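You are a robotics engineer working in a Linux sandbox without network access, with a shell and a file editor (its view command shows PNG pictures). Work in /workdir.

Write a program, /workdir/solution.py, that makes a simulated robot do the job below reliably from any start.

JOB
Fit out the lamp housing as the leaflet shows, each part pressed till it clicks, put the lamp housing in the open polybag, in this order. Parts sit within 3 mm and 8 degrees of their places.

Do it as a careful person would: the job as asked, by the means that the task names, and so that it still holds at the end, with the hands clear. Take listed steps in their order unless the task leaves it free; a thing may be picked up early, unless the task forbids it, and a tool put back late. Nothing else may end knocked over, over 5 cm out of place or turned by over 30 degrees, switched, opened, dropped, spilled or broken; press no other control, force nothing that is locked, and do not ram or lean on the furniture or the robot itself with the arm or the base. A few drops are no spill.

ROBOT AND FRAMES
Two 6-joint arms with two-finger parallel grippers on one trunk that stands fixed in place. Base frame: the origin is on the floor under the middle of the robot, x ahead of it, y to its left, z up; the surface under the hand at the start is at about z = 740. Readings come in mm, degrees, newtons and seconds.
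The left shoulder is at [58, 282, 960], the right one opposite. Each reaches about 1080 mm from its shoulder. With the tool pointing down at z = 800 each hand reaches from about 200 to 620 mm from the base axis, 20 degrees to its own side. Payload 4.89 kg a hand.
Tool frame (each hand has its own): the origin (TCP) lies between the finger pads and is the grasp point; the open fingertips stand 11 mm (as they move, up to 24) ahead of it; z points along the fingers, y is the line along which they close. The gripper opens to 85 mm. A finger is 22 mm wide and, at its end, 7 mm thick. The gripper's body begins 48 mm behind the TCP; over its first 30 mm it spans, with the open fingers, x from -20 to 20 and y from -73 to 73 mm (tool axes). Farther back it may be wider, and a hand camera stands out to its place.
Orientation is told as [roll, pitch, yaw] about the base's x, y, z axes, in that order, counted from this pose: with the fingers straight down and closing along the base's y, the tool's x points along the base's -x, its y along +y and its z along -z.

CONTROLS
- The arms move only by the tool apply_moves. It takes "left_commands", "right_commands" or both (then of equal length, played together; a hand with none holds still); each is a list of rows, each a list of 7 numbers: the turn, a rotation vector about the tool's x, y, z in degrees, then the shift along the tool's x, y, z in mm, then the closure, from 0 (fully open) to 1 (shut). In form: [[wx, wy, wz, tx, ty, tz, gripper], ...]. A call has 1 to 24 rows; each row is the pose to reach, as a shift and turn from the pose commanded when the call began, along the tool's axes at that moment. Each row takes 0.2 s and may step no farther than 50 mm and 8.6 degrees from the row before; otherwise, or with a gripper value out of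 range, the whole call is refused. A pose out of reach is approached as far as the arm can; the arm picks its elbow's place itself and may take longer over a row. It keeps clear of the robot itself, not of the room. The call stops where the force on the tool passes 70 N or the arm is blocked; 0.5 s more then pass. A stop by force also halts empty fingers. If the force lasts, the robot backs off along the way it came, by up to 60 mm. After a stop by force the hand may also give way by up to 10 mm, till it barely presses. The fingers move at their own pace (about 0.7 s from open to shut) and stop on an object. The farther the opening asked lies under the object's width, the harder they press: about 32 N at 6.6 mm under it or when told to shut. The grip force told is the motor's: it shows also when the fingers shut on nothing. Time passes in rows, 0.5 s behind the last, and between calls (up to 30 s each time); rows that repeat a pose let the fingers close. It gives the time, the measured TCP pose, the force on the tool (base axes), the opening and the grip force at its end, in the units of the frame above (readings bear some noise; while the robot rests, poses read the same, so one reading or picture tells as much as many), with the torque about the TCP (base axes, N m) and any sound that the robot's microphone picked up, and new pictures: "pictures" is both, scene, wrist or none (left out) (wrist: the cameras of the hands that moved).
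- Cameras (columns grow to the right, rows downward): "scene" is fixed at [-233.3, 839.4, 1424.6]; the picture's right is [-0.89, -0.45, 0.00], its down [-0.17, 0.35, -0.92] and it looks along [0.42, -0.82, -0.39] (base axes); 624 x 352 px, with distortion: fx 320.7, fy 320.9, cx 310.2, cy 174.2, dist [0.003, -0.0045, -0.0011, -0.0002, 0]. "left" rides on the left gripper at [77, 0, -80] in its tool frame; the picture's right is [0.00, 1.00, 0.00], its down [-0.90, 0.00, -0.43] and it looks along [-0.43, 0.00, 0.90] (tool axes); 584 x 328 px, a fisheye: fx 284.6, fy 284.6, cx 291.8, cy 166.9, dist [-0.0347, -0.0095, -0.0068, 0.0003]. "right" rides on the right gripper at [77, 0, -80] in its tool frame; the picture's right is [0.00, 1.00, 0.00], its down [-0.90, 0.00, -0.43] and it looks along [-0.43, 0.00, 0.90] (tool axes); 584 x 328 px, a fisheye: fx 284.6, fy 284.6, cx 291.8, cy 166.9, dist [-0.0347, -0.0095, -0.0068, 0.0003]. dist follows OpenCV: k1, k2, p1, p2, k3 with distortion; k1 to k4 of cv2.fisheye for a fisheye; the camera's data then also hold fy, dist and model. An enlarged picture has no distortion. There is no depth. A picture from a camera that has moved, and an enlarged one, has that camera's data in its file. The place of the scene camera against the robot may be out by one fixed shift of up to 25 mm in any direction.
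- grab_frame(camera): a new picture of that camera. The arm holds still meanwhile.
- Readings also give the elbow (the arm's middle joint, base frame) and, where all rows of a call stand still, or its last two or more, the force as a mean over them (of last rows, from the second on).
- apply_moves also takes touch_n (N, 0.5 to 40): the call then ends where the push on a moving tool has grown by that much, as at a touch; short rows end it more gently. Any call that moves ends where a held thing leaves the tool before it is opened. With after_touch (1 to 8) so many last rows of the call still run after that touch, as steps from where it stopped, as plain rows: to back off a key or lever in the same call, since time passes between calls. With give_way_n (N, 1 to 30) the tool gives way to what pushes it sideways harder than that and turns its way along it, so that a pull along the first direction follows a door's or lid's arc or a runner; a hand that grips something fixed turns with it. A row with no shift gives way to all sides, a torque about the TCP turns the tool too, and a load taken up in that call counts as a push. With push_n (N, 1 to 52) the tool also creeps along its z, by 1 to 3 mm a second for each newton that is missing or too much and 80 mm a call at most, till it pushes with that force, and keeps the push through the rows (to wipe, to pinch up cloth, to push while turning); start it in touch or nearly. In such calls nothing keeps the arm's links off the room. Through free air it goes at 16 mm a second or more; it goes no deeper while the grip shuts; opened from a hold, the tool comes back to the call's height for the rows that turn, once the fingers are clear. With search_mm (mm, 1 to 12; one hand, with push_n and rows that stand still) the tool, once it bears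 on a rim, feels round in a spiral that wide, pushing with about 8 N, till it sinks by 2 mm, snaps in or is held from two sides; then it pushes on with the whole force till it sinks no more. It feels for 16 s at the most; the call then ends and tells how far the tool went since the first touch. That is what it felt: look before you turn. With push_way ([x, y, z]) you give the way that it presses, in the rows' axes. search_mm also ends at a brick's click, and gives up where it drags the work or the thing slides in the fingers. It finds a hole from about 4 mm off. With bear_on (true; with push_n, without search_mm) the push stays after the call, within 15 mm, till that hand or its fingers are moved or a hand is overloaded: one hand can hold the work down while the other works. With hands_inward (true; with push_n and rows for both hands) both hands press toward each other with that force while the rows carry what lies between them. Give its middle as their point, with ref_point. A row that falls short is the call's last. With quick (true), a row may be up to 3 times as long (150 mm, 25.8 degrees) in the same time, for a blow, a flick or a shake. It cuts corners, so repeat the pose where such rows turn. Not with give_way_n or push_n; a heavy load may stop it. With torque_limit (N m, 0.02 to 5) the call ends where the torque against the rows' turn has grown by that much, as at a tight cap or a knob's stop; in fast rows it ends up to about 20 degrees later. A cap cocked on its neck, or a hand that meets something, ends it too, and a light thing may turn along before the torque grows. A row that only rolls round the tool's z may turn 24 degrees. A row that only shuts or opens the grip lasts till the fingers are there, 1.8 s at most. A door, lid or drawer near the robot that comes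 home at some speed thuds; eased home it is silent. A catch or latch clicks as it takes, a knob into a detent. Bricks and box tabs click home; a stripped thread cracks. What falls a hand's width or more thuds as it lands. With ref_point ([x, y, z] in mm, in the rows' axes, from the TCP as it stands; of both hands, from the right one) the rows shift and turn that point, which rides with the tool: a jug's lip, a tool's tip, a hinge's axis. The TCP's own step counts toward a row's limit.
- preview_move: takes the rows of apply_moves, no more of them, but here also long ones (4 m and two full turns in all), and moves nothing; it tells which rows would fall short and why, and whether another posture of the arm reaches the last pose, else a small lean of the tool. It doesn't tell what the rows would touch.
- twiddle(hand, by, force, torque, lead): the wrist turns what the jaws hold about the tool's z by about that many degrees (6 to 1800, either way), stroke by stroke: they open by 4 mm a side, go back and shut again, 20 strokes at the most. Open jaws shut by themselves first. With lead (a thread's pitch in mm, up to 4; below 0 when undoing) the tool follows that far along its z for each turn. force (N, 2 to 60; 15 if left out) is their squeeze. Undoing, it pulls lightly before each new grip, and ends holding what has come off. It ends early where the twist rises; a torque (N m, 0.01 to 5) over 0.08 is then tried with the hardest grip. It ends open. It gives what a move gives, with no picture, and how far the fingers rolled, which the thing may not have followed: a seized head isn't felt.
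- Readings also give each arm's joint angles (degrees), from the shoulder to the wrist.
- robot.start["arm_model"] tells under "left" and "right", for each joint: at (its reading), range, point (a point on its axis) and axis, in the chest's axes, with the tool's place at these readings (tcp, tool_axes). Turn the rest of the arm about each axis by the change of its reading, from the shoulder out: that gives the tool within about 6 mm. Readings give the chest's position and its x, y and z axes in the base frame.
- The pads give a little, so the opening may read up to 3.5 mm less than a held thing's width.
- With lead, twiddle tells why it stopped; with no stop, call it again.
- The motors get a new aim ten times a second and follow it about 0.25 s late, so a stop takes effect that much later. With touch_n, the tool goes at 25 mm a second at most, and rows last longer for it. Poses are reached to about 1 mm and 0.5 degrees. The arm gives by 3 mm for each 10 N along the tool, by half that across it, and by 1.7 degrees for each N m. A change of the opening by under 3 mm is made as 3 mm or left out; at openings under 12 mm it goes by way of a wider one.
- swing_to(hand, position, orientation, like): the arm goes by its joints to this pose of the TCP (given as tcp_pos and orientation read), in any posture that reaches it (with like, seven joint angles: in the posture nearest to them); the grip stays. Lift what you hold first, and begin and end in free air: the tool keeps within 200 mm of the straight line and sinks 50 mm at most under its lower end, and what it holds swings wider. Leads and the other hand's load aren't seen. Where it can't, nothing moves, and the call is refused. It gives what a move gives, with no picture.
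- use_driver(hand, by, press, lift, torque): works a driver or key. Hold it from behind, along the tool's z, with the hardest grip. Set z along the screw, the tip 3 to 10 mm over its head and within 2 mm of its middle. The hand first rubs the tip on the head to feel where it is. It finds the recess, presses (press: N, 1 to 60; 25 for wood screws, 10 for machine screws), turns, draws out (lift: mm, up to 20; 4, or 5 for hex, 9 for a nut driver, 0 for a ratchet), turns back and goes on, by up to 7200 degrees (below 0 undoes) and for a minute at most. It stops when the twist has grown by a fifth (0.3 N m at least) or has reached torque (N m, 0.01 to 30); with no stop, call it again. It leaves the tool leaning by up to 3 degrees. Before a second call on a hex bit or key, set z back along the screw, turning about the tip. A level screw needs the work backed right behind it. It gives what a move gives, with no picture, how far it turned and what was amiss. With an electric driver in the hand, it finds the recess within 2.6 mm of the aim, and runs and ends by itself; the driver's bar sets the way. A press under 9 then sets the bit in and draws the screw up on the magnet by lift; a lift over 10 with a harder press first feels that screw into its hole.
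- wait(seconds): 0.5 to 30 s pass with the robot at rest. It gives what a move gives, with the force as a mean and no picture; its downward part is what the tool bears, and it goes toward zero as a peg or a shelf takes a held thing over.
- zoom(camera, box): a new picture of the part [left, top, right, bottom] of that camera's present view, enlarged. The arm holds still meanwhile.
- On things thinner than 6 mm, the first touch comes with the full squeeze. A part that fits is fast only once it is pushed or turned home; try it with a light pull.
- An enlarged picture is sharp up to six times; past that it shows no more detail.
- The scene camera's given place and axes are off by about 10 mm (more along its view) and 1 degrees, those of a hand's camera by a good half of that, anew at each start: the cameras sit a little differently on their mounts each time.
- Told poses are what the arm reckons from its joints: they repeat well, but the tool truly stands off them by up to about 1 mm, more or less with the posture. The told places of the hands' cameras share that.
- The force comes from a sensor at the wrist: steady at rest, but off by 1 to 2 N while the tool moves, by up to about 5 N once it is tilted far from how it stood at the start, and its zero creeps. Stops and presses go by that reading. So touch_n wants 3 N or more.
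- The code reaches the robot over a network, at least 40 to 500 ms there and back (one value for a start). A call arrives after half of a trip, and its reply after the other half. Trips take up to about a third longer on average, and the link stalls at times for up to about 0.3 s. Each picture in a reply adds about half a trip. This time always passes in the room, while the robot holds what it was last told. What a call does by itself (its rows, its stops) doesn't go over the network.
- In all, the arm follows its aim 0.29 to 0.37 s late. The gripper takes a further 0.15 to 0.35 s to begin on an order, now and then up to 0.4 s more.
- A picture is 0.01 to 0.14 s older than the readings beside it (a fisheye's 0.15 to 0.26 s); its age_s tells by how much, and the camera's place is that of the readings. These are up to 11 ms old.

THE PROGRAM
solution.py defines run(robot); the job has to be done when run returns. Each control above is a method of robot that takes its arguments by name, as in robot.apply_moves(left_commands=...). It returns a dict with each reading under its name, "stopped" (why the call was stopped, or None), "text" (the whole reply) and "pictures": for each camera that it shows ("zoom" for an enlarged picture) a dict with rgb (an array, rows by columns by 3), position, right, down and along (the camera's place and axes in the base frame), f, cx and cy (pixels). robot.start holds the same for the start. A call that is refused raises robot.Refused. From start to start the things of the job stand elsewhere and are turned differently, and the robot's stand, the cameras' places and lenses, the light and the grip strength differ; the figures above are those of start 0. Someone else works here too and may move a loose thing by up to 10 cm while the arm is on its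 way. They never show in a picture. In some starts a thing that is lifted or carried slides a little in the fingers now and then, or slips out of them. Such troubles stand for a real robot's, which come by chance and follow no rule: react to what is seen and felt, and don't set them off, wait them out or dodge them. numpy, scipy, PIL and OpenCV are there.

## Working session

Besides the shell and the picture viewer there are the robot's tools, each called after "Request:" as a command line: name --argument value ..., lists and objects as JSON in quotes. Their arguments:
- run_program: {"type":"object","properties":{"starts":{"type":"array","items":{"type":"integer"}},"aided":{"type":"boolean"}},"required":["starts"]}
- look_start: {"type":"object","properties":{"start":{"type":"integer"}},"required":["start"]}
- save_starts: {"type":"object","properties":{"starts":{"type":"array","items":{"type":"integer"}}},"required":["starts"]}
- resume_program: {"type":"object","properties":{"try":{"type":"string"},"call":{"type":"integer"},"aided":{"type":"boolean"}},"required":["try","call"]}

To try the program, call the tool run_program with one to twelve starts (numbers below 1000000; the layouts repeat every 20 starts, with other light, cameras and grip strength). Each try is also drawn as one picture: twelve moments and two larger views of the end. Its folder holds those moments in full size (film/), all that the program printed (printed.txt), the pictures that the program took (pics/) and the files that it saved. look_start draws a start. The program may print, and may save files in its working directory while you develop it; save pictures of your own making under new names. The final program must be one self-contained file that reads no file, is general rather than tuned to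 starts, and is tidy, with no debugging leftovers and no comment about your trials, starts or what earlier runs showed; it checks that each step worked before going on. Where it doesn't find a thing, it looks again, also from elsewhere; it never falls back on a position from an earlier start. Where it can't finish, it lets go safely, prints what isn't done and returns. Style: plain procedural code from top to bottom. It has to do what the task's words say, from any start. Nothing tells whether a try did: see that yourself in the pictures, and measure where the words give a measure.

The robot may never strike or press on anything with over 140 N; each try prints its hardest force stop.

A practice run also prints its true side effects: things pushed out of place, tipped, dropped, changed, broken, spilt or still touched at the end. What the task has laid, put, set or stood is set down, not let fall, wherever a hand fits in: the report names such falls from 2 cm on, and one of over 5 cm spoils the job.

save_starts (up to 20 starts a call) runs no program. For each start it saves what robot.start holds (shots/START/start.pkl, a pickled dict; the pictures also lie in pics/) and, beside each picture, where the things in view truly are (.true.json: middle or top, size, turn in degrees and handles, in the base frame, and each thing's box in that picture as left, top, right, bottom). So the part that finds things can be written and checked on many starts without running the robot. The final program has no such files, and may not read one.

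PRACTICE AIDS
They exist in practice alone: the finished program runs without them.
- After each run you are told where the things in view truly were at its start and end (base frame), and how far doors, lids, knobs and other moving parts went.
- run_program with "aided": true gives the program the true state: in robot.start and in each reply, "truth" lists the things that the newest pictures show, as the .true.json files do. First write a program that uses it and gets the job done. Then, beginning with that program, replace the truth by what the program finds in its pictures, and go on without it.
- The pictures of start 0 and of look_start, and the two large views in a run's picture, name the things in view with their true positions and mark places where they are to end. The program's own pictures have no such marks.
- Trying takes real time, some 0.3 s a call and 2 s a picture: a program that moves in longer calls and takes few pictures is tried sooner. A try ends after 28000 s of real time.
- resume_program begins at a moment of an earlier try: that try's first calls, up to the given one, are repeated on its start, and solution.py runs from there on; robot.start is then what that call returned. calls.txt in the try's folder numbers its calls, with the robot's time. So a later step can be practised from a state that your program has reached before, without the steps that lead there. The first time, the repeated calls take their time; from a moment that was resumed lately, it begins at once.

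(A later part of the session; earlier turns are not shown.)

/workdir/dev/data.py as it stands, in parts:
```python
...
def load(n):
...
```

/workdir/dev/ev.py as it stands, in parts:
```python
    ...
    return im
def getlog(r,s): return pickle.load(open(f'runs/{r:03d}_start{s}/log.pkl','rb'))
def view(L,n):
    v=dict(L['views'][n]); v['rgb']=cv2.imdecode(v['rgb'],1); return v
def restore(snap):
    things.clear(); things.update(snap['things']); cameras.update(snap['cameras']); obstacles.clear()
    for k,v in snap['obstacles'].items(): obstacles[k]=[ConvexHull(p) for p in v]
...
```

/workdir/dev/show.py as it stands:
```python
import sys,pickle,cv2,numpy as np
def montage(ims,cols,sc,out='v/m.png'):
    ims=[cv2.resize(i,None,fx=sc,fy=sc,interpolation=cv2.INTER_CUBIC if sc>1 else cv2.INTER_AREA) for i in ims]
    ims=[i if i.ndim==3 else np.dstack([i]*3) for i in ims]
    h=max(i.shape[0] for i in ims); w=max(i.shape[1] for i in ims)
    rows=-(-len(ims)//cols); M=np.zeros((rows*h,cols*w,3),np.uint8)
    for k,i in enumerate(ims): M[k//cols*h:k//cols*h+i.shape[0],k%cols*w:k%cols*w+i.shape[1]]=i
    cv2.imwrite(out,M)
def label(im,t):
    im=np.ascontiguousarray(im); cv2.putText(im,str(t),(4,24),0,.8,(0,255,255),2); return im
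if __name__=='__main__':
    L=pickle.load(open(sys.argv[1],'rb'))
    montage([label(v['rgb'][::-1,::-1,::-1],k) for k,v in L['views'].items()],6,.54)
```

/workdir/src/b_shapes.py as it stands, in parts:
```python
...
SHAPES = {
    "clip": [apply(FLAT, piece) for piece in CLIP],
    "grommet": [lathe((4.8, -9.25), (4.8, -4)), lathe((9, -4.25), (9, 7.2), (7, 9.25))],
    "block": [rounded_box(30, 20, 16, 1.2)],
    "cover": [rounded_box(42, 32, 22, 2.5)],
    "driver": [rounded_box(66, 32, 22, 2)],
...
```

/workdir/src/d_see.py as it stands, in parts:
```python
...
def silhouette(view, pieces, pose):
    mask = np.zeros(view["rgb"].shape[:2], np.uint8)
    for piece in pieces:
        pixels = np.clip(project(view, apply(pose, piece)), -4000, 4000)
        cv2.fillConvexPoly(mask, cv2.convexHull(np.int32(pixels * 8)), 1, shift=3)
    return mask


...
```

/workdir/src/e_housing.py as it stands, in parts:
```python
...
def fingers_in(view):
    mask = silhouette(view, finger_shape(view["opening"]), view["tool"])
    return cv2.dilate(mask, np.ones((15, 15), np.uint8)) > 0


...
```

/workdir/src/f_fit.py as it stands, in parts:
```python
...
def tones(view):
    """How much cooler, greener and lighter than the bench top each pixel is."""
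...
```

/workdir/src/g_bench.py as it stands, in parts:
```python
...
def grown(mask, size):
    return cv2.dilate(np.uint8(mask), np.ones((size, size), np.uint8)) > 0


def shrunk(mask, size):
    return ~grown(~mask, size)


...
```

```bash
cd /workdir && cat > dev/tr.sh <<'E'
#!/bin/sh
# tr.sh RUN START [from] [to] : compact trace
awk -v a=${3:-0} -v b=${4:-99999} '$1+0>=a && $1+0<=b' runs/0$1_start$2/trace.txt | sed -e 's/array(//g; s/\])/]/g; s/  */ /g; s/\[ /[/g; s/ \]/]/g; s/; the commanded pose is now the measured one//' | awk '/lower/{sub(/F \[.*\] touch/,"");sub(/ *[0-9.]* lower/,"");printf "%s", $0; l=1; next} {if(l)print ""; l=0; print}' | cut -c1-${W:-220}
E
sh dev/tr.sh 21 46 500 800; echo ---50; sh dev/tr.sh 21 50 180 900; echo ---51;  sh dev/tr.sh 21 51 500 800
```

```text
 [-0.3 0.3 2.8] 
 516.5 ! left [677.1 -49.7 841.9] F [-1.4, -0.5, 16.5] o 30.1 ['heard: snap']
 518.0 press [0. 0. 1.6] F [1.1, -0.7, 3.2]
 537.7 pose cover left 0.98 ([706.4, 327.3, 751.], [0., 0., 100.], 158) views [58, 59, 60] call 250
 537.7 plan left cost 0.0 close x tilt 0 open +10 SEAT 0
 555.0 take o 41.6 grip N 33.1 missed [0.3 0. -0.3] call 258
 558.8 ! left [629. 96.4 864.3] F [0.5, -0.4, -0.4] o 0.0 ['stopped in row 13 (left hand): the held thing left the tool']
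 558.8 SEAT FAILED
 587.1 pose cover right 0.98 ([689.8, 236.5, 751.], [-0., 0., 100.], -42) views [63, 64, 65] call 271
 587.1 plan left cost 2.1 close x tilt 0 open +10 SEAT 0
 610.0 pose cover left 0.98 ([688.6, 237.4, 751.], [0., 0., 100.], 138) views [67, 68, 69] call 280
 610.0 plan left cost 0.1 close x tilt 0 open +10 SEAT 0
 632.7 take o 41.6 grip N 33.4 missed [-0.2 -0. -0.8] call 289
 634.7 ! left [687.3 201.3 861.2] F [0.6, -0.2, -0.6] o 0.0 ['stopped in row 4 (left hand): the held thing left the tool']
 634.7 SEAT FAILED
 664.9 pose cover right 0.98 ([699.8, 246. , 751.], [0., 0., 100.], 124) views [72, 73, 74] call 302
 664.9 plan left cost 2.5 close x tilt 0 open +10 SEAT 0
 687.9 pose cover left 0.97 ([698.8, 247.4, 751.], [0., -0., 100.], 125) views [76, 77, 78] call 311
 687.9 plan left cost 0.5 close x tilt 0 open +10 SEAT 0
 705.2 take o 41.6 grip N 33.6 missed [-0.1 0. -0.7] call 319
 713.7 housing True [0.1 -0.1] -0.0 views [80, 81]
 [-0.4 -0. 16.3]  [-0.6 -0.1 16.1]  [0.4 -0.7 16.3]  [-0.2 0.1 16.2]  [0.2 -0.6 16.]  [-0.1 0.2 16.2]  [0.1 -0.1 16.1]  [-0.1 0.2 16.1]  [-0.5 0.4 16.4]  [-0.2 0.2 16.] 
 794.1 SEAT FAILED
---50
 195.5 housing False [-0. 0.] -0.0 views [28, 29, 30, 31]
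 195.5 SEAT FAILED
 [0.1 0.2 -0.1] 
 227.0 pose clip right 0.93 ([722.5, 257.9, 744.1], [0., 0., 100.], 5) views [33, 34, 35] call 102
 227.0 plan right cost 1.0 close y tilt 24 open +10 SEAT 0
 245.5 take o 13.6 grip N 40.4 missed [-0.3 0. -0.4] call 110
 253.1 housing True [0.2 -0.4] 0.1 views [37]
 [0.3 0.4 13.5]  [-0.3 -0.4 5.5]  [-0.6 0.2 0.4] 
 278.9 ! right [711.4 -91.8 811.2] F [-2.7, -1.0, 15.8] o 13.6 ['heard: snap']
 280.1 press [-0.1 0.2 -1.6] F [1.5, 0.3, 3.8]
 301.6 pose clip left 0.92 ([572.5, 307.6, 750.], [23., -10., 97.], 30) views [39, 40, 41] call 144
 301.6 plan left cost 12.5 close y tilt 15 open +10 roll 0 to [697. 231.] next left
 318.0 take o 13.6 grip N 40.9 missed [-0.1 0. -0.3] call 152
 [0.1 -0. 1.7] 
 344.4 pose clip left 0.93 ([697.9, 231.3, 744.1], [-0., 0., 100.], 28) views [44, 45, 46] call 165
 344.4 plan left cost 0.0 close y tilt 23 open +10 SEAT 1
 360.4 take o 13.6 grip N 40.8 missed [-0.3 0. 0.3] call 173
 369.6 housing True [-0.1 0.4] -1.1 views [48, 49]
 [-0.3 -0. 0.6] 
 389.7 ! left [713.3 93.4 811.7] F [-7.6, 0.7, 16.9] o 13.6 ['heard: snap']
 390.9 press [-0.2 -0.5 -0.5] F [-3.0, -0.6, 0.4]
 409.5 pose grommet left 0.93 ([773. , 321.6, 749.3], [-0., 0., 100.], 7) views [51, 52, 53] call 200
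 409.5 plan left cost 0.0 close x tilt 0 open +10 SEAT 0
 427.4 take o 18.0 grip N 40.7 missed [0.7 0. 0.1] call 208
 439.6 housing True [-0.4 0.5] -0.4 views [55, 56]
 [-0.3 -0.3 1.4] 
 465.2 ! left [713. 0.2 835.4] F [-5.9, 3.4, 24.2] o 18.0 ['heard: snap']
 466.4 press [-0.2 -0.2 -0.6] F [-0.6, 0.7, 3.3]
 488.2 pose block left 0.89 ([656. , 362.8, 748.], [0., -0., 100.], 93) views [58, 59, 60] call 241
 488.2 plan left cost 0.0 close x tilt 0 open +10 SEAT 0
 504.4 take o 29.9 grip N 41.4 missed [-0.5 0. -0.2] call 249
 526.9 housing False [0. 0.] -0.0 views [62, 63, 64, 65]
 526.9 SEAT FAILED
 [-0. -0.1 0.] 
 561.9 pose block right 0.92 ([697.2, 181.9, 748.], [0., -0., 100.], 93) views [67, 68, 69] call 273
 561.9 plan right cost 0.9 close x tilt 0 open +10 SEAT 0
 578.9 take o 29.9 grip N 41.2 missed [0.1 -0. -0.3] call 281
 587.6 housing True [-0.3 -0.9] 0.6 views [71]
 [-0.1 -0.5 0.] 
 615.1 PRESS FAILED [0.6 -0.1 -0.9] F [1.4, 1.6, 6.4]
 617.1 SEAT FAILED
 [0.1 -0. -0.7] 
 650.6 pose block left 0.89 ([697.8, 205.6, 748.], [0., 0., 100.], 123) views [73, 74, 75] call 320
 650.6 plan left cost 0.5 close x tilt 0 open +10 SEAT 0
 665.8 take o 29.9 grip N 40.9 missed [-0.9 0. -0.7] call 328
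 690.1 housing False [-0. 0.] -0.0 views [77, 78, 79, 80]
 690.1 SEAT FAILED
 [0.1 0.4 -0.2] 
 723.3 pose block right 0.92 ([697.5, 207.5, 748.], [0., 0., 100.], 32) views [82, 83, 84] call 352
 723.3 plan right cost 1.4 close x tilt 0 open +10 SEAT 0
 742.4 take o 29.9 grip N 41.4 missed [-0.5 0. 0.2] call 361
 752.3 housing True [-0.8 -0.5] 0.1 views [86]
 [-0.3 -0.4 0.2] 
 779.6 PRESS FAILED [0.5 -0. -0.5] F [1.6, 1.0, 5.7]
 781.5 SEAT FAILED
 [0.2 0.8 -0.4] 
 823.5 pose block left 0.89 ([697.2, 205.2, 748.], [0., 0., 100.], 152) views [88, 89, 90] call 401
 823.5 plan right cost 2.8 close x tilt 0 open +10 SEAT 0
 843.7 pose block right 0.92 ([697.1, 206.6, 748.], [0., 0., 100.], 152) views [92, 93, 94] call 410
 843.7 plan right cost 0.9 close x tilt 0 open +10 SEAT 0
 865.1 take o 29.9 grip N 41.3 missed [-0.5 0. 0.1] call 419
 870.9 housing True [-0.1 0.1] -0.1 views [96]
 [-0.1 -0.1 0.3] 
 898.2 PRESS FAILED [0.8 0.2 -0.9] F [1.8, 1.8, 5.6]
---51
 512.0 PRESS FAILED [1.2 -0.2 -0.2] F [-0.8, 2.0, 3.5]
 514.0 SEAT FAILED
 [-0.5 -0.4 -0.3] 
 542.6 pose block left 0.90 ([696. , 354.2, 748.], [-0., -0., 100.], -28) views [63, 64, 65] call 270
 542.6 plan left cost 0.1 close x tilt 0 open +10 SEAT 0
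 557.2 take o 29.9 grip N 43.3 missed [-0.5 0. 0.] call 278
 561.6 housing True [-0.2 -0.1] -0.1 views [67]
 [-0.3 0.3 -0.1] 
 588.9 PRESS FAILED [0.3 0.1 -0.1] F [-0.5, 1.8, 5.5]
 591.0 SEAT FAILED
 [-0.3 -0.2 -0.1] 
 628.2 pose block right 0.90 ([596.7, 179.2, 748.], [-0., 0., 100.], 2) views [69, 70, 71] call 315
 628.2 plan right cost 0.3 close x tilt 0 open +10 SEAT 0
 643.5 take o 29.9 grip N 43.7 missed [-0.4 0. -0.2] call 323
 648.9 housing True [-0.5 0.6] 0.1 views [73]
 [0.3 0.1 -0.2] 
 677.8 PRESS FAILED [0.7 0.4 -0.4] F [-1.2, -1.1, 5.9]
 679.9 SEAT FAILED
 [-0.3 -0. -0.2] 
 714.6 pose block left 0.90 ([595.8, 180. , 748.], [-0., 0., 100.], 2) views [75, 76, 77] call 361
 714.6 plan left cost 0.3 close x tilt 0 open +10 SEAT 0
 733.4 take o 29.9 grip N 43.1 missed [-0.1 0. -0.3] call 369
 738.4 housing True [-0.1 -0.3] -0.0 views [79]
 [0.4 0.5 0.] 
 766.0 PRESS FAILED [1.3 0.3 0.] F [0.1, 0.2, 5.1]
 768.1 SEAT FAILED
 [-0.1 0. 0.] 
```

```bash
cd /workdir && grep -h survey runs/021*/trace.txt | cut -c1-150; echo ---43; sh dev/tr.sh 21 43 | grep -E "pose|PLAN|FAIL" | head -12; echo ---44; sh dev/tr.sh 21 44 | grep -E "pose|PLAN|FAIL" | head -12; for s in 40 41 42 45 47 48 49; do echo "--- $s"; sh dev/tr.sh 21 $s | grep -E -B2 "FAIL|NO|False" | cut -c1-170; done
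```

```text
  89.4 survey True {'housing': ([713.0, -1.0], 0), 'leaflet': ([914.0, 27.0], 9), 'bag': ([714.0, -289.0], -1), 'rack': ([609.0, 239.0], 0)} [('gromme
  98.8 survey True {'housing': ([763.0, -100.0], 0), 'leaflet': ([1003.0, -3.0], -4), 'bag': ([767.0, -387.0], 0), 'rack': ([660.0, 140.0], 0)} [('dri
  78.3 survey True {'housing': ([612.0, 51.0], 0), 'leaflet': ([794.0, 234.0], -15), 'bag': ([614.0, -237.0], -1), 'rack': ([510.0, 290.0], 0)} [('gro
  77.2 survey True {'housing': ([712.0, 50.0], 0), 'leaflet': ([884.0, 87.0], 9), 'bag': ([711.0, -238.0], -1), 'rack': ([610.0, 290.0], 0)} [('clip',
  78.5 survey True {'housing': ([712.0, 49.0], 0), 'leaflet': ([939.0, 164.0], 1), 'bag': ([715.0, -238.0], -1), 'rack': ([610.0, 290.0], 0)} [('gromm
  74.6 survey True {'housing': ([561.0, 100.0], 0), 'leaflet': ([721.0, 106.0], -6), 'bag': ([566.0, -188.0], -1), 'rack': ([459.0, 340.0], 0)} [('cli
 116.0 survey True {'housing': ([712.0, -51.0], 0), 'leaflet': ([957.0, -56.0], -5), 'bag': ([710.0, -338.0], 0), 'rack': ([610.0, 189.0], 0)} [('clip
  77.4 survey True {'housing': ([713.0, 50.0], 0), 'leaflet': ([914.0, 173.0], 7), 'bag': ([714.0, -236.0], -1), 'rack': ([608.0, 290.0], 0)} [('drive
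  79.1 survey True {'housing': ([611.0, -50.0], 0), 'leaflet': ([830.0, -5.0], 3), 'bag': ([612.0, -337.0], -1), 'rack': ([510.0, 190.0], 0)} [('cover
  77.1 survey True {'housing': ([713.0, 50.0], 0), 'leaflet': ([973.0, 124.0], -2), 'bag': ([718.0, -237.0], 0), 'rack': ([610.0, 292.0], 0)} [('gromm
  82.0 survey True {'housing': ([712.0, 1.0], -180), 'leaflet': ([933.0, 82.0], -1), 'bag': ([710.0, -287.0], 0), 'rack': ([611.0, 241.0], -1)} [('gro
  82.6 survey True {'housing': ([712.0, 100.0], 180), 'leaflet': ([852.0, 193.0], -2), 'bag': ([716.0, -188.0], -1), 'rack': ([609.0, 340.0], 0)} [('g
---43
 101.1 pose clip left 0.91 ([744.7, 267.9, 746.9], [0., 100., -0.], -179) views [19, 20, 21] call 50
 147.2 pose clip left 0.94 ([721.2, 326.6, 744.1], [0., 0., 100.], -177) views [24, 25, 26] call 71
 209.8 pose clip left 0.70 ([594.2, 356. , 754.9], [-0., 100., 0.], -122) views [31, 32, 33] call 107
 225.8 pose clip left 0.63 ([594.2, 356. , 754.9], [-0., 100., 0.], -122) views [35, 36, 37] call 115
 243.2 pose clip left 0.61 ([593.8, 356.2, 754.9], [-0., 100., -0.], -122) views [39, 40, 41] call 123
 262.9 pose clip left 0.55 ([574. , 412.6, 749.8], [-64., 35., -69.], 97) views [44, 45, 46] call 133
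 312.1 pose clip left 0.19 ([578.8, 418.2, 749.4], [51., 25., 82.], -112) views [57, 58, 59] call 161
 329.8 pose clip left 0.56 ([533.2, 318.4, 754.], [-66., -19., -72.], 64) views [61, 62, 63] call 169
 351.1 pose clip left 0.67 ([594.2, 356.1, 754.9], [-0., 100., 0.], -121) views [67, 68, 69] call 181
 402.7 pose clip left 0.50 ([752.7, 209.4, 736.2], [56., 3., -83.], 75) views [81, 82, 83] call 211
 419.8 pose clip left 0.52 ([754.8, 207.4, 744.1], [-0., 0., 100.], 32) views [85, 86, 87] call 219
 439.8 pose clip left 0.56 ([534.5, 326.7, 744.1], [-0., 0., 100.], -98) views [90, 91, 92] call 229
---44
 103.4 pose clip left 0.90 ([700.5, 328.5, 746.9], [-0., 100., -0.], 63) views [19, 20, 21] call 50
 159.8 pose clip left 0.92 ([767.9, 277.8, 744.1], [0., 0., 100.], 126) views [24, 25, 26] call 73
 216.8 pose clip left 0.68 ([617.9, 308. , 754.9], [-0., 100., 0.], -158) views [30, 31, 32] call 107
 232.8 pose clip left 0.61 ([617.9, 308.2, 754.9], [0., 100., 0.], -158) views [34, 35, 36] call 115
 254.1 pose clip left 0.58 ([890.5, 393.5, 759.5], [-100., -0., -0.], -131) views [39, 40, 41] call 125
 302.4 pose clip left 0.68 ([618.4, 308.9, 754.9], [-0., 100., 0.], -158) views [51, 52, 53] call 151
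 318.2 pose clip left 0.61 ([618. , 308.1, 754.9], [-0., 100., 0.], -158) views [55, 56, 57] call 159
 339.0 pose clip left 0.58 ([890.6, 394. , 759.5], [-100., -0., -0.], -131) views [60, 61, 62] call 169
 358.8 pose clip left 0.63 ([731.5, 417.4, 744.6], [5., 0., -100.], -27) views [65, 66, 67] call 179
 409.8 pose clip left 0.53 ([892.5, 394.8, 743.3], [-19., -0., -98.], 92) views [78, 79, 80] call 207
 430.2 pose clip left 0.56 ([617.9, 308.5, 754.9], [0., 100., 0.], -159) views [83, 84, 85] call 217
 449.8 pose clip left 0.62 ([731.6, 417.6, 744.6], [5., 0., -100.], -26) views [88, 89, 90] call 227
--- 40
--- 41
 598.0 housing True [0.8 0.1] 0.8 views [73]
 [0.6 0.5 4.6]  [0.5 -0.6 3.4]  [0.3 0.2 3.9]  [0.5 0.4 4.]  [-0. 0.7 5.1]  [-0.1 0.1 3.6]  [0.1 0.3 5.3]  [0.8 -0.6 5.7]  [-0.7 -0.1 6.7]  [-0.1 0.6 4.6] 
 663.8 SEAT FAILED
--- 42
--- 45
 210.4 pose clip left 0.93 ([795.4, 391. , 746.9], [0., 100., -0.], 84) views [31, 32, 33] call 107
 210.4 plan left cost 4.3 close x tilt 10 open +10 roll 54 to [671. 355.] next left
 218.6 NOT THERE view 34
 218.6 TAKE FAILED o 49.6 grip N 0.1 missed [0. 0. 0.] call 110
--- 47
 185.9 housing True [-1.4 -0.2] -0.0 views [28, 29]
 [0.4 -0.5 3.8]  [-0.3 0.1 3.8]  [-0.1 -0.8 3.7]  [-0. -0. 3.6]  [0.2 -0.5 3.9]  [-0.1 0.2 14.]  [0.2 0.4 8.8]  [-0.4 0.5 8.7]  [0.1 0.1 2.1] 
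 257.9 PRESS FAILED [0.3 -0.4 -4.7] F [0.3, 0.5, 1.8]
 259.9 SEAT FAILED
--
 646.3 housing True [-0.1 0.1] 0.1 views [72, 73]
 [-0.6 -0.2 3.9]  [0.1 -0.2 3.8]  [0.1 -0. 3.8]  [-0.1 -0.3 7.6]  [0.4 -0.3 3.7]  [-0. -0.3 5.9]  [-0. -0.2 7.5]  [0.4 -0. 3.8]  [-0.1 0.1 7.7]  [0.4 -0.4 7.3] 
 720.9 SEAT FAILED
--
 850.8 housing True [-1. -0.2] -0.0 views [85, 86]
 [0.5 -0.4 5.9]  [-0.2 -0.4 3.8]  [0.3 0.3 6.6]  [0.3 0.2 6.]  [-0.2 -0.5 3.6]  [-0.4 0.1 5.9]  [0.6 -0.6 7.3]  [-0.1 -0.2 6.4]  [0.6 -0.1 7.4]  [-0.2 -0.5 7.4] 
 921.9 SEAT FAILED
--- 48
 534.9 housing True [0.1 0.2] -0.0 views [63, 64]
 [0.6 0. 6.6]  [-0.7 0.2 6.5]  [-0. 0. 9.4]  [0.4 0. 6.7]  [-0.1 -0.1 8.2]  [0.2 0.2 9.1]  [-0.5 -0.1 9.2]  [0.3 0. 9.3]  [-0.6 0. 10.]  [-0.2 0.1 10.] 
 597.2 SEAT FAILED
--
 [0.5 -0.3 2.8] 
 684.8 ! right [646.7 -50.8 833.9] F [-0.3, 0.2, 1.4] o 66.1 ['heard: pop']
 684.8 PRESS FAILED [0.2 -0.4 -1.9] F [-0.3, 0.2, 1.4]
 686.8 SEAT FAILED
--- 49
```

```bash
cd /workdir && sh dev/tr.sh 21 48 597 800; sh dev/tr.sh 21 47 150 330;  python3 dev/ev.py 21:48:housingdriver 21:46:76,80 21:43:31 21:44:30 21:41:73 21:47:28; python3 - <<'E'
exec(open('dev/ev.py').read().split("if __name__")[0])
L=getlog(21,48)
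for v in L['views'][62:80]:
    print(v['n'],v['clock'],[(t['centre'],t['yaw'],t.get('tilt')) for t in v['truth'] or [] if t['name'].endswith(('driver','housing'))])
E
```

```text
 597.2 SEAT FAILED
 [0.3 -0.1 5.2] 
 632.6 pose driver right 0.99 ([670.5, 104.4, 751.], [-0., 0., 100.], 77) views [66, 67, 68] call 343
 632.6 plan right cost 0.9 close x tilt 0 open +10 SEAT 0
 649.2 take o 66.1 grip N 33.6 missed [0.3 -0. -0.4] call 351
 657.3 housing True [0.1 0.2] -0.5 views [70]
 666.2 ! right [647. -50.7 838.6] F [-0.4, 0.4, -1.9] o 66.1 ['heard: snap']
 [0.5 -0.3 2.8] 
 684.8 ! right [646.7 -50.8 833.9] F [-0.3, 0.2, 1.4] o 66.1 ['heard: pop']
 684.8 PRESS FAILED [0.2 -0.4 -1.9] F [-0.3, 0.2, 1.4]
 686.8 SEAT FAILED
 [0.2 -0.3 -3.1] 
 730.1 pose driver left 0.99 ([673.5, 103.9, 751.], [0., -0., 100.], 77) views [72, 73, 74] call 393
 730.1 plan left cost 0.5 close x tilt 0 open +10 SEAT 0
 745.7 take o 66.1 grip N 33.7 missed [-0.5 0. -0.] call 401
 760.1 housing True [-0.6 0.4] -0.2 views [76, 77]
 [0.3 -0.8 3.7]  [-0.3 0. 1.4] 
 787.8 ! left [645.6 -50.1 835.3] F [-4.7, 2.9, 15.5] o 66.1 ['heard: snap']
 789.0 press [-0.1 0. -0.1] F [-0.7, 0.4, 2.4]
 152.2 pose clip left 0.92 ([701. , 251.2, 744.1], [0., -0., 100.], -122) views [24, 25, 26] call 72
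 152.2 plan left cost 0.0 close y tilt 24 open +10 SEAT 0
 172.6 take o 13.7 grip N 42.1 missed [0.3 0. 0.2] call 81
 185.9 housing True [-1.4 -0.2] -0.0 views [28, 29]
 [0.4 -0.5 3.8]  [-0.3 0.1 3.8]  [-0.1 -0.8 3.7]  [-0. -0. 3.6]  [0.2 -0.5 3.9]  [-0.1 0.2 14.]  [0.2 0.4 8.8]  [-0.4 0.5 8.7]  [0.1 0.1 2.1] 
 257.9 PRESS FAILED [0.3 -0.4 -4.7] F [0.3, 0.5, 1.8]
 259.9 SEAT FAILED
 [0. -0.5 3.2] 
 292.1 pose clip left 0.92 ([698.1, 231.5, 744.1], [0., -0., 100.], -121) views [31, 32, 33] call 156
 292.1 plan left cost 0.1 close y tilt 24 open +10 SEAT 0
 307.5 take o 13.7 grip N 42.1 missed [-0.2 0. 0.4] call 164
 317.9 housing True [0.1 -2.] 0.3 views [35, 36]
 [0.3 0.4 0.5] 
62 509.5 [([487.0, 36.0, 751.0], 77.0, 0), ([613.0, -51.0, 802.0], -90.0, 0)]
63 528.0 [([647.0, -51.0, 881.0], -90.0, 0), ([613.0, -51.0, 802.0], -90.0, 0)]
64 534.9 [([607.0, -47.0, 925.0], 60.0, 2), ([613.0, -51.0, 802.0], -90.0, 0)]
65 621.9 [([671.0, 105.0, 751.0], 77.0, 0), ([614.0, -50.0, 802.0], -90.0, 0)]
66 624.3 [([671.0, 105.0, 751.0], 77.0, 0), ([614.0, -50.0, 802.0], -90.0, 0)]
67 627.8 [([671.0, 105.0, 751.0], 77.0, 0), ([614.0, -50.0, 802.0], -90.0, 0)]
68 632.6 [([671.0, 105.0, 751.0], 77.0, 0), ([614.0, -50.0, 802.0], -90.0, 0)]
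69 638.6 [([671.0, 105.0, 751.0], 77.0, 0), ([614.0, -50.0, 802.0], -90.0, 0)]
70 657.3 [([646.0, -50.0, 882.0], -90.0, 0), ([614.0, -50.0, 802.0], -90.0, 0)]
71 719.3 [([673.0, 104.0, 751.0], 77.0, 0), ([613.0, -50.0, 802.0], -91.0, 0)]
72 721.8 [([673.0, 104.0, 751.0], 77.0, 0), ([613.0, -50.0, 802.0], -91.0, 0)]
73 725.2 [([673.0, 104.0, 751.0], 77.0, 0), ([613.0, -50.0, 802.0], -91.0, 0)]
74 730.1 [([673.0, 104.0, 751.0], 77.0, 0), ([613.0, -50.0, 802.0], -91.0, 0)]
75 734.9 [([673.0, 104.0, 751.0], 77.0, 0), ([613.0, -50.0, 802.0], -91.0, 0)]
76 753.3 [([648.0, -50.0, 881.0], -90.0, 0), ([613.0, -50.0, 802.0], -91.0, 0)]
77 760.1 [([606.0, -46.0, 930.0], 60.0, 0), ([613.0, -50.0, 802.0], -91.0, 0)]
78 805.0 [([647.0, -50.0, 821.0], -90.0, 0), ([614.0, -50.0, 802.0], -90.0, 0)]
79 808.2 [([647.0, -50.0, 821.0], -90.0, 0), ([614.0, -50.0, 802.0], -90.0, 0)]
```

View /workdir/v/m.png

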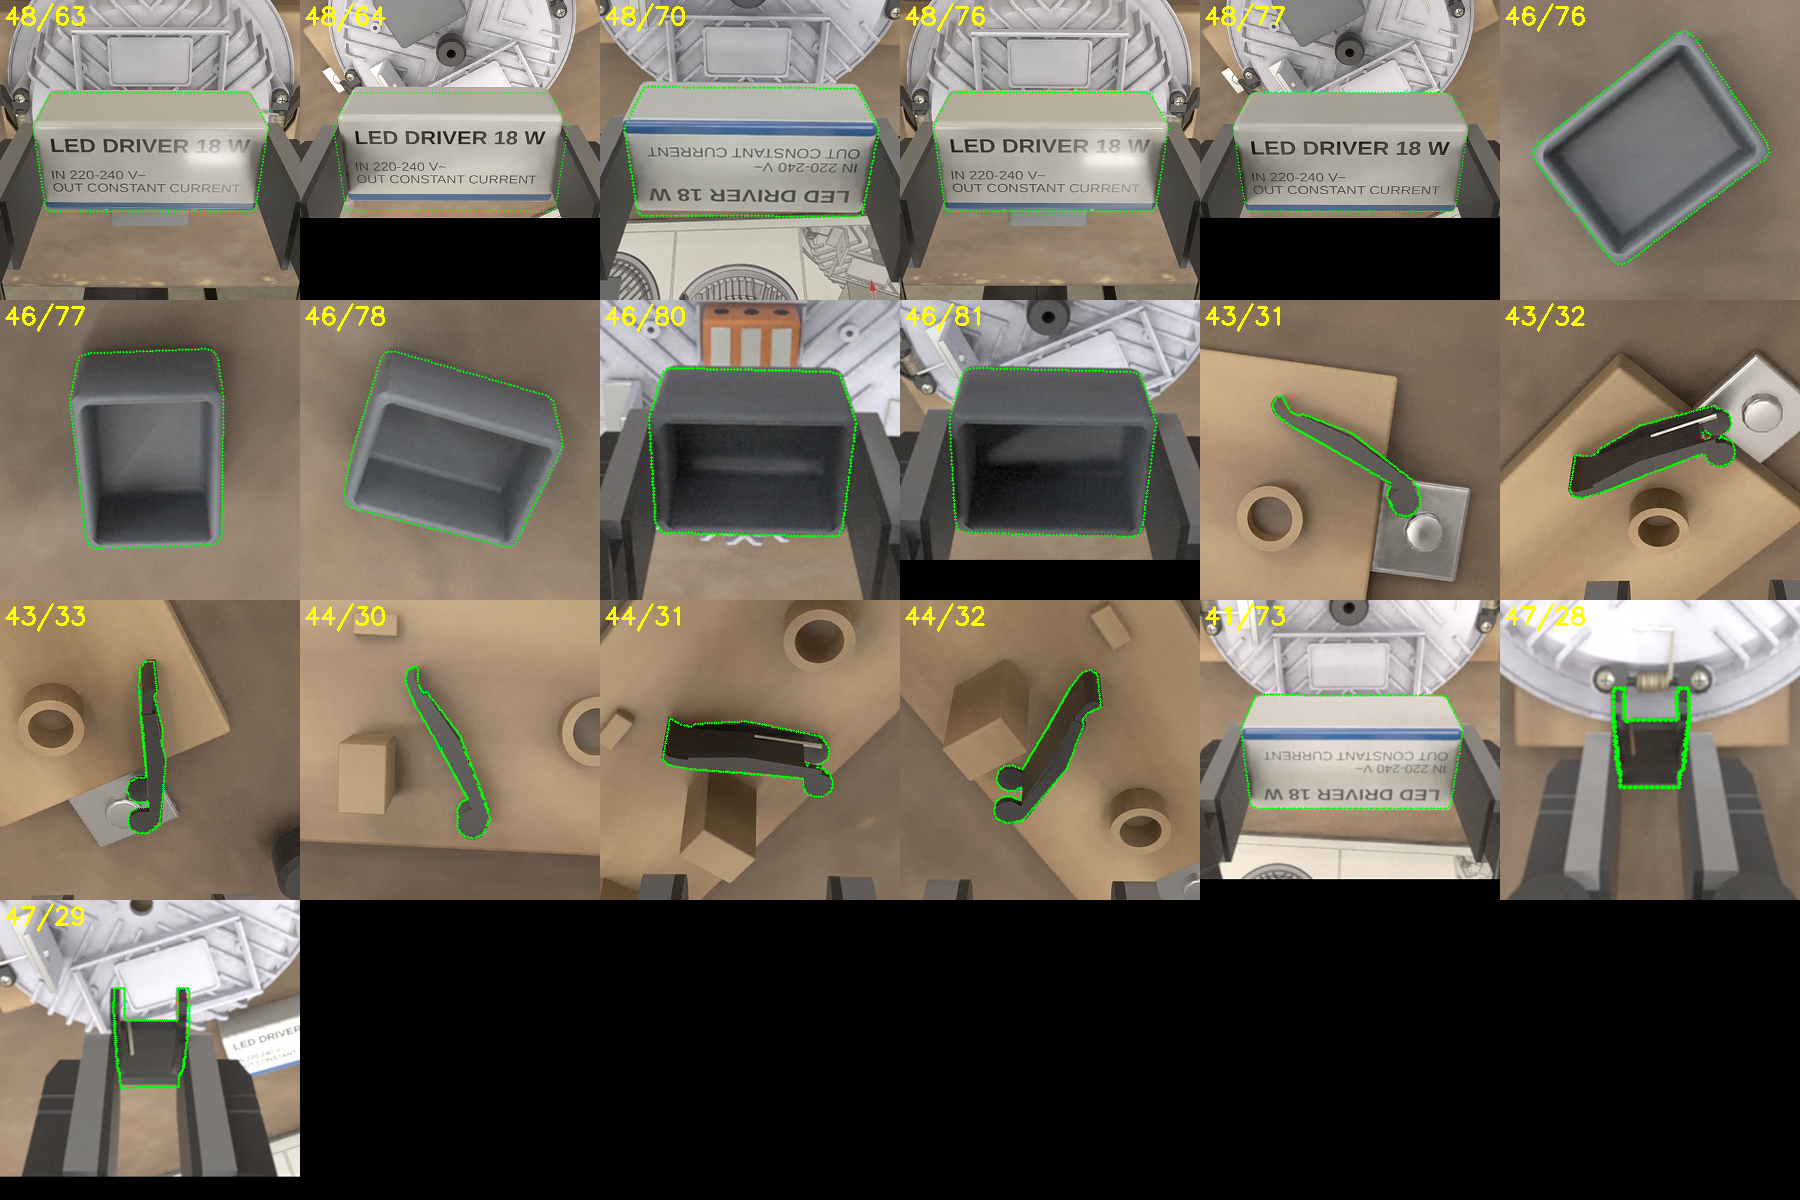

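```bash
cd /workdir && sed -n 18,34p runs/015_start0/printed.txt | grep '^(' | cut -c1-70; cat > dev/t13.py <<'E'
exec(open('dev/ev.py').read().split("if __name__")[0])
data={}
for d in sorted(glob.glob('runs/021_*')):
    L=pickle.load(open(d+'/log.pkl','rb')); count={}
    for what,kind,ns,part,s,P,snap in L['events']:
        if what!='pose' or P is None: continue
        T=[t for t in L['views'][ns[0]]['truth'] if t['name'].endswith(kind) and norm(t['centre']-P[:3,3])<4]
        count[kind]=count.get(kind,0)+1
        if not T or count[kind]>6: continue
        restore(snap)
        for n in ns:
            v=view(L,n); t=tones(v); m=silhouette(v,SHAPES[kind],P)>0; f=fingers_in(v)
            a=t[shrunk(m,7)&~f]; b=t[grown(m,61)&~grown(m,9)&~f]
            for k,x in ((0,a),(1,b)): data.setdefault((kind,k),[]).append(x[np.random.randint(len(x),size=1500)])
pickle.dump(data,open('/tmp/col.pkl','wb'))
ims=[]
for kind in SHAPES:
    H=[np.histogram2d(*np.vstack(data[kind,k])[:,[2,0]].T,bins=(100,100),range=((-2,1.5),(-1.4,.9)))[0][::-1] for k in (0,1)]
    H=[np.log1p(h)/np.log1p(h.max()) for h in H]
    im=np.uint8(np.dstack([H[1],H[0],H[1]*.8])*255); im=cv2.resize(im,None,fx=5,fy=5,interpolation=0)
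    for l in np.arange(-1.5,1.5,.5): y=int((1.5-l)/3.5*500); cv2.line(im,(0,y),(500,y),(80,80,80)); cv2.putText(im,'%.1f'%l,(0,y),0,.45,(255,255,255))
    for c in np.arange(-1.2,.9,.2): x=int((c+1.4)/2.3*500); cv2.line(im,(x,0),(x,500),(80,80,80)); cv2.putText(im,'%.1f'%c,(x-12,495),0,.4,(255,255,255))
    ims.append(label(im,kind))
montage(ims,3,1)
E
python3 dev/t13.py
```

```text
(-2.2, 0) [-1.5 -0.2  0.2] [-1.2 -0.3 -8.6] 813.6 [-0.3, 1.0, 3.0] [0.
(-3, 0) [-3.6 -1.1 -0.3] [-2.9 -0.6 -8.7] 813.5 [0.2, 0.4, 1.8] [0.2, 
(0, 1) [-0.2  0.8 -0.5] [ 0.3  1.1 -3.5] 818.7 [-0.4, 1.0, 1.9] [0.4, 
(0, 2) [ 0.5  2.1 -0.8] [ 0.6  2.5 -3.7] 818.5 [-0.1, 0.6, 1.6] [0.3, 
(0, 3) [ 0.2  3.  -0.2] [-0.1  2.7 -3.5] 818.7 [-0.2, 0.8, 1.7] [0.4, 
(0, -1) [-0.2 -1.3 -0.5] [-0.1 -0.1 -3.5] 818.7 [-0.6, 1.3, 2.5] [0.4,
(0, -2) [-0.1 -2.   0.3] [ 0.6 -1.7 -3.7] 818.5 [-0.3, 1.1, 1.6] [0.4,
(0, -3) [ 0.1 -2.6  0.1] [ 0.5 -1.9 -3.8] 818.4 [0.0, 1.2, 1.7] [0.4, 
```

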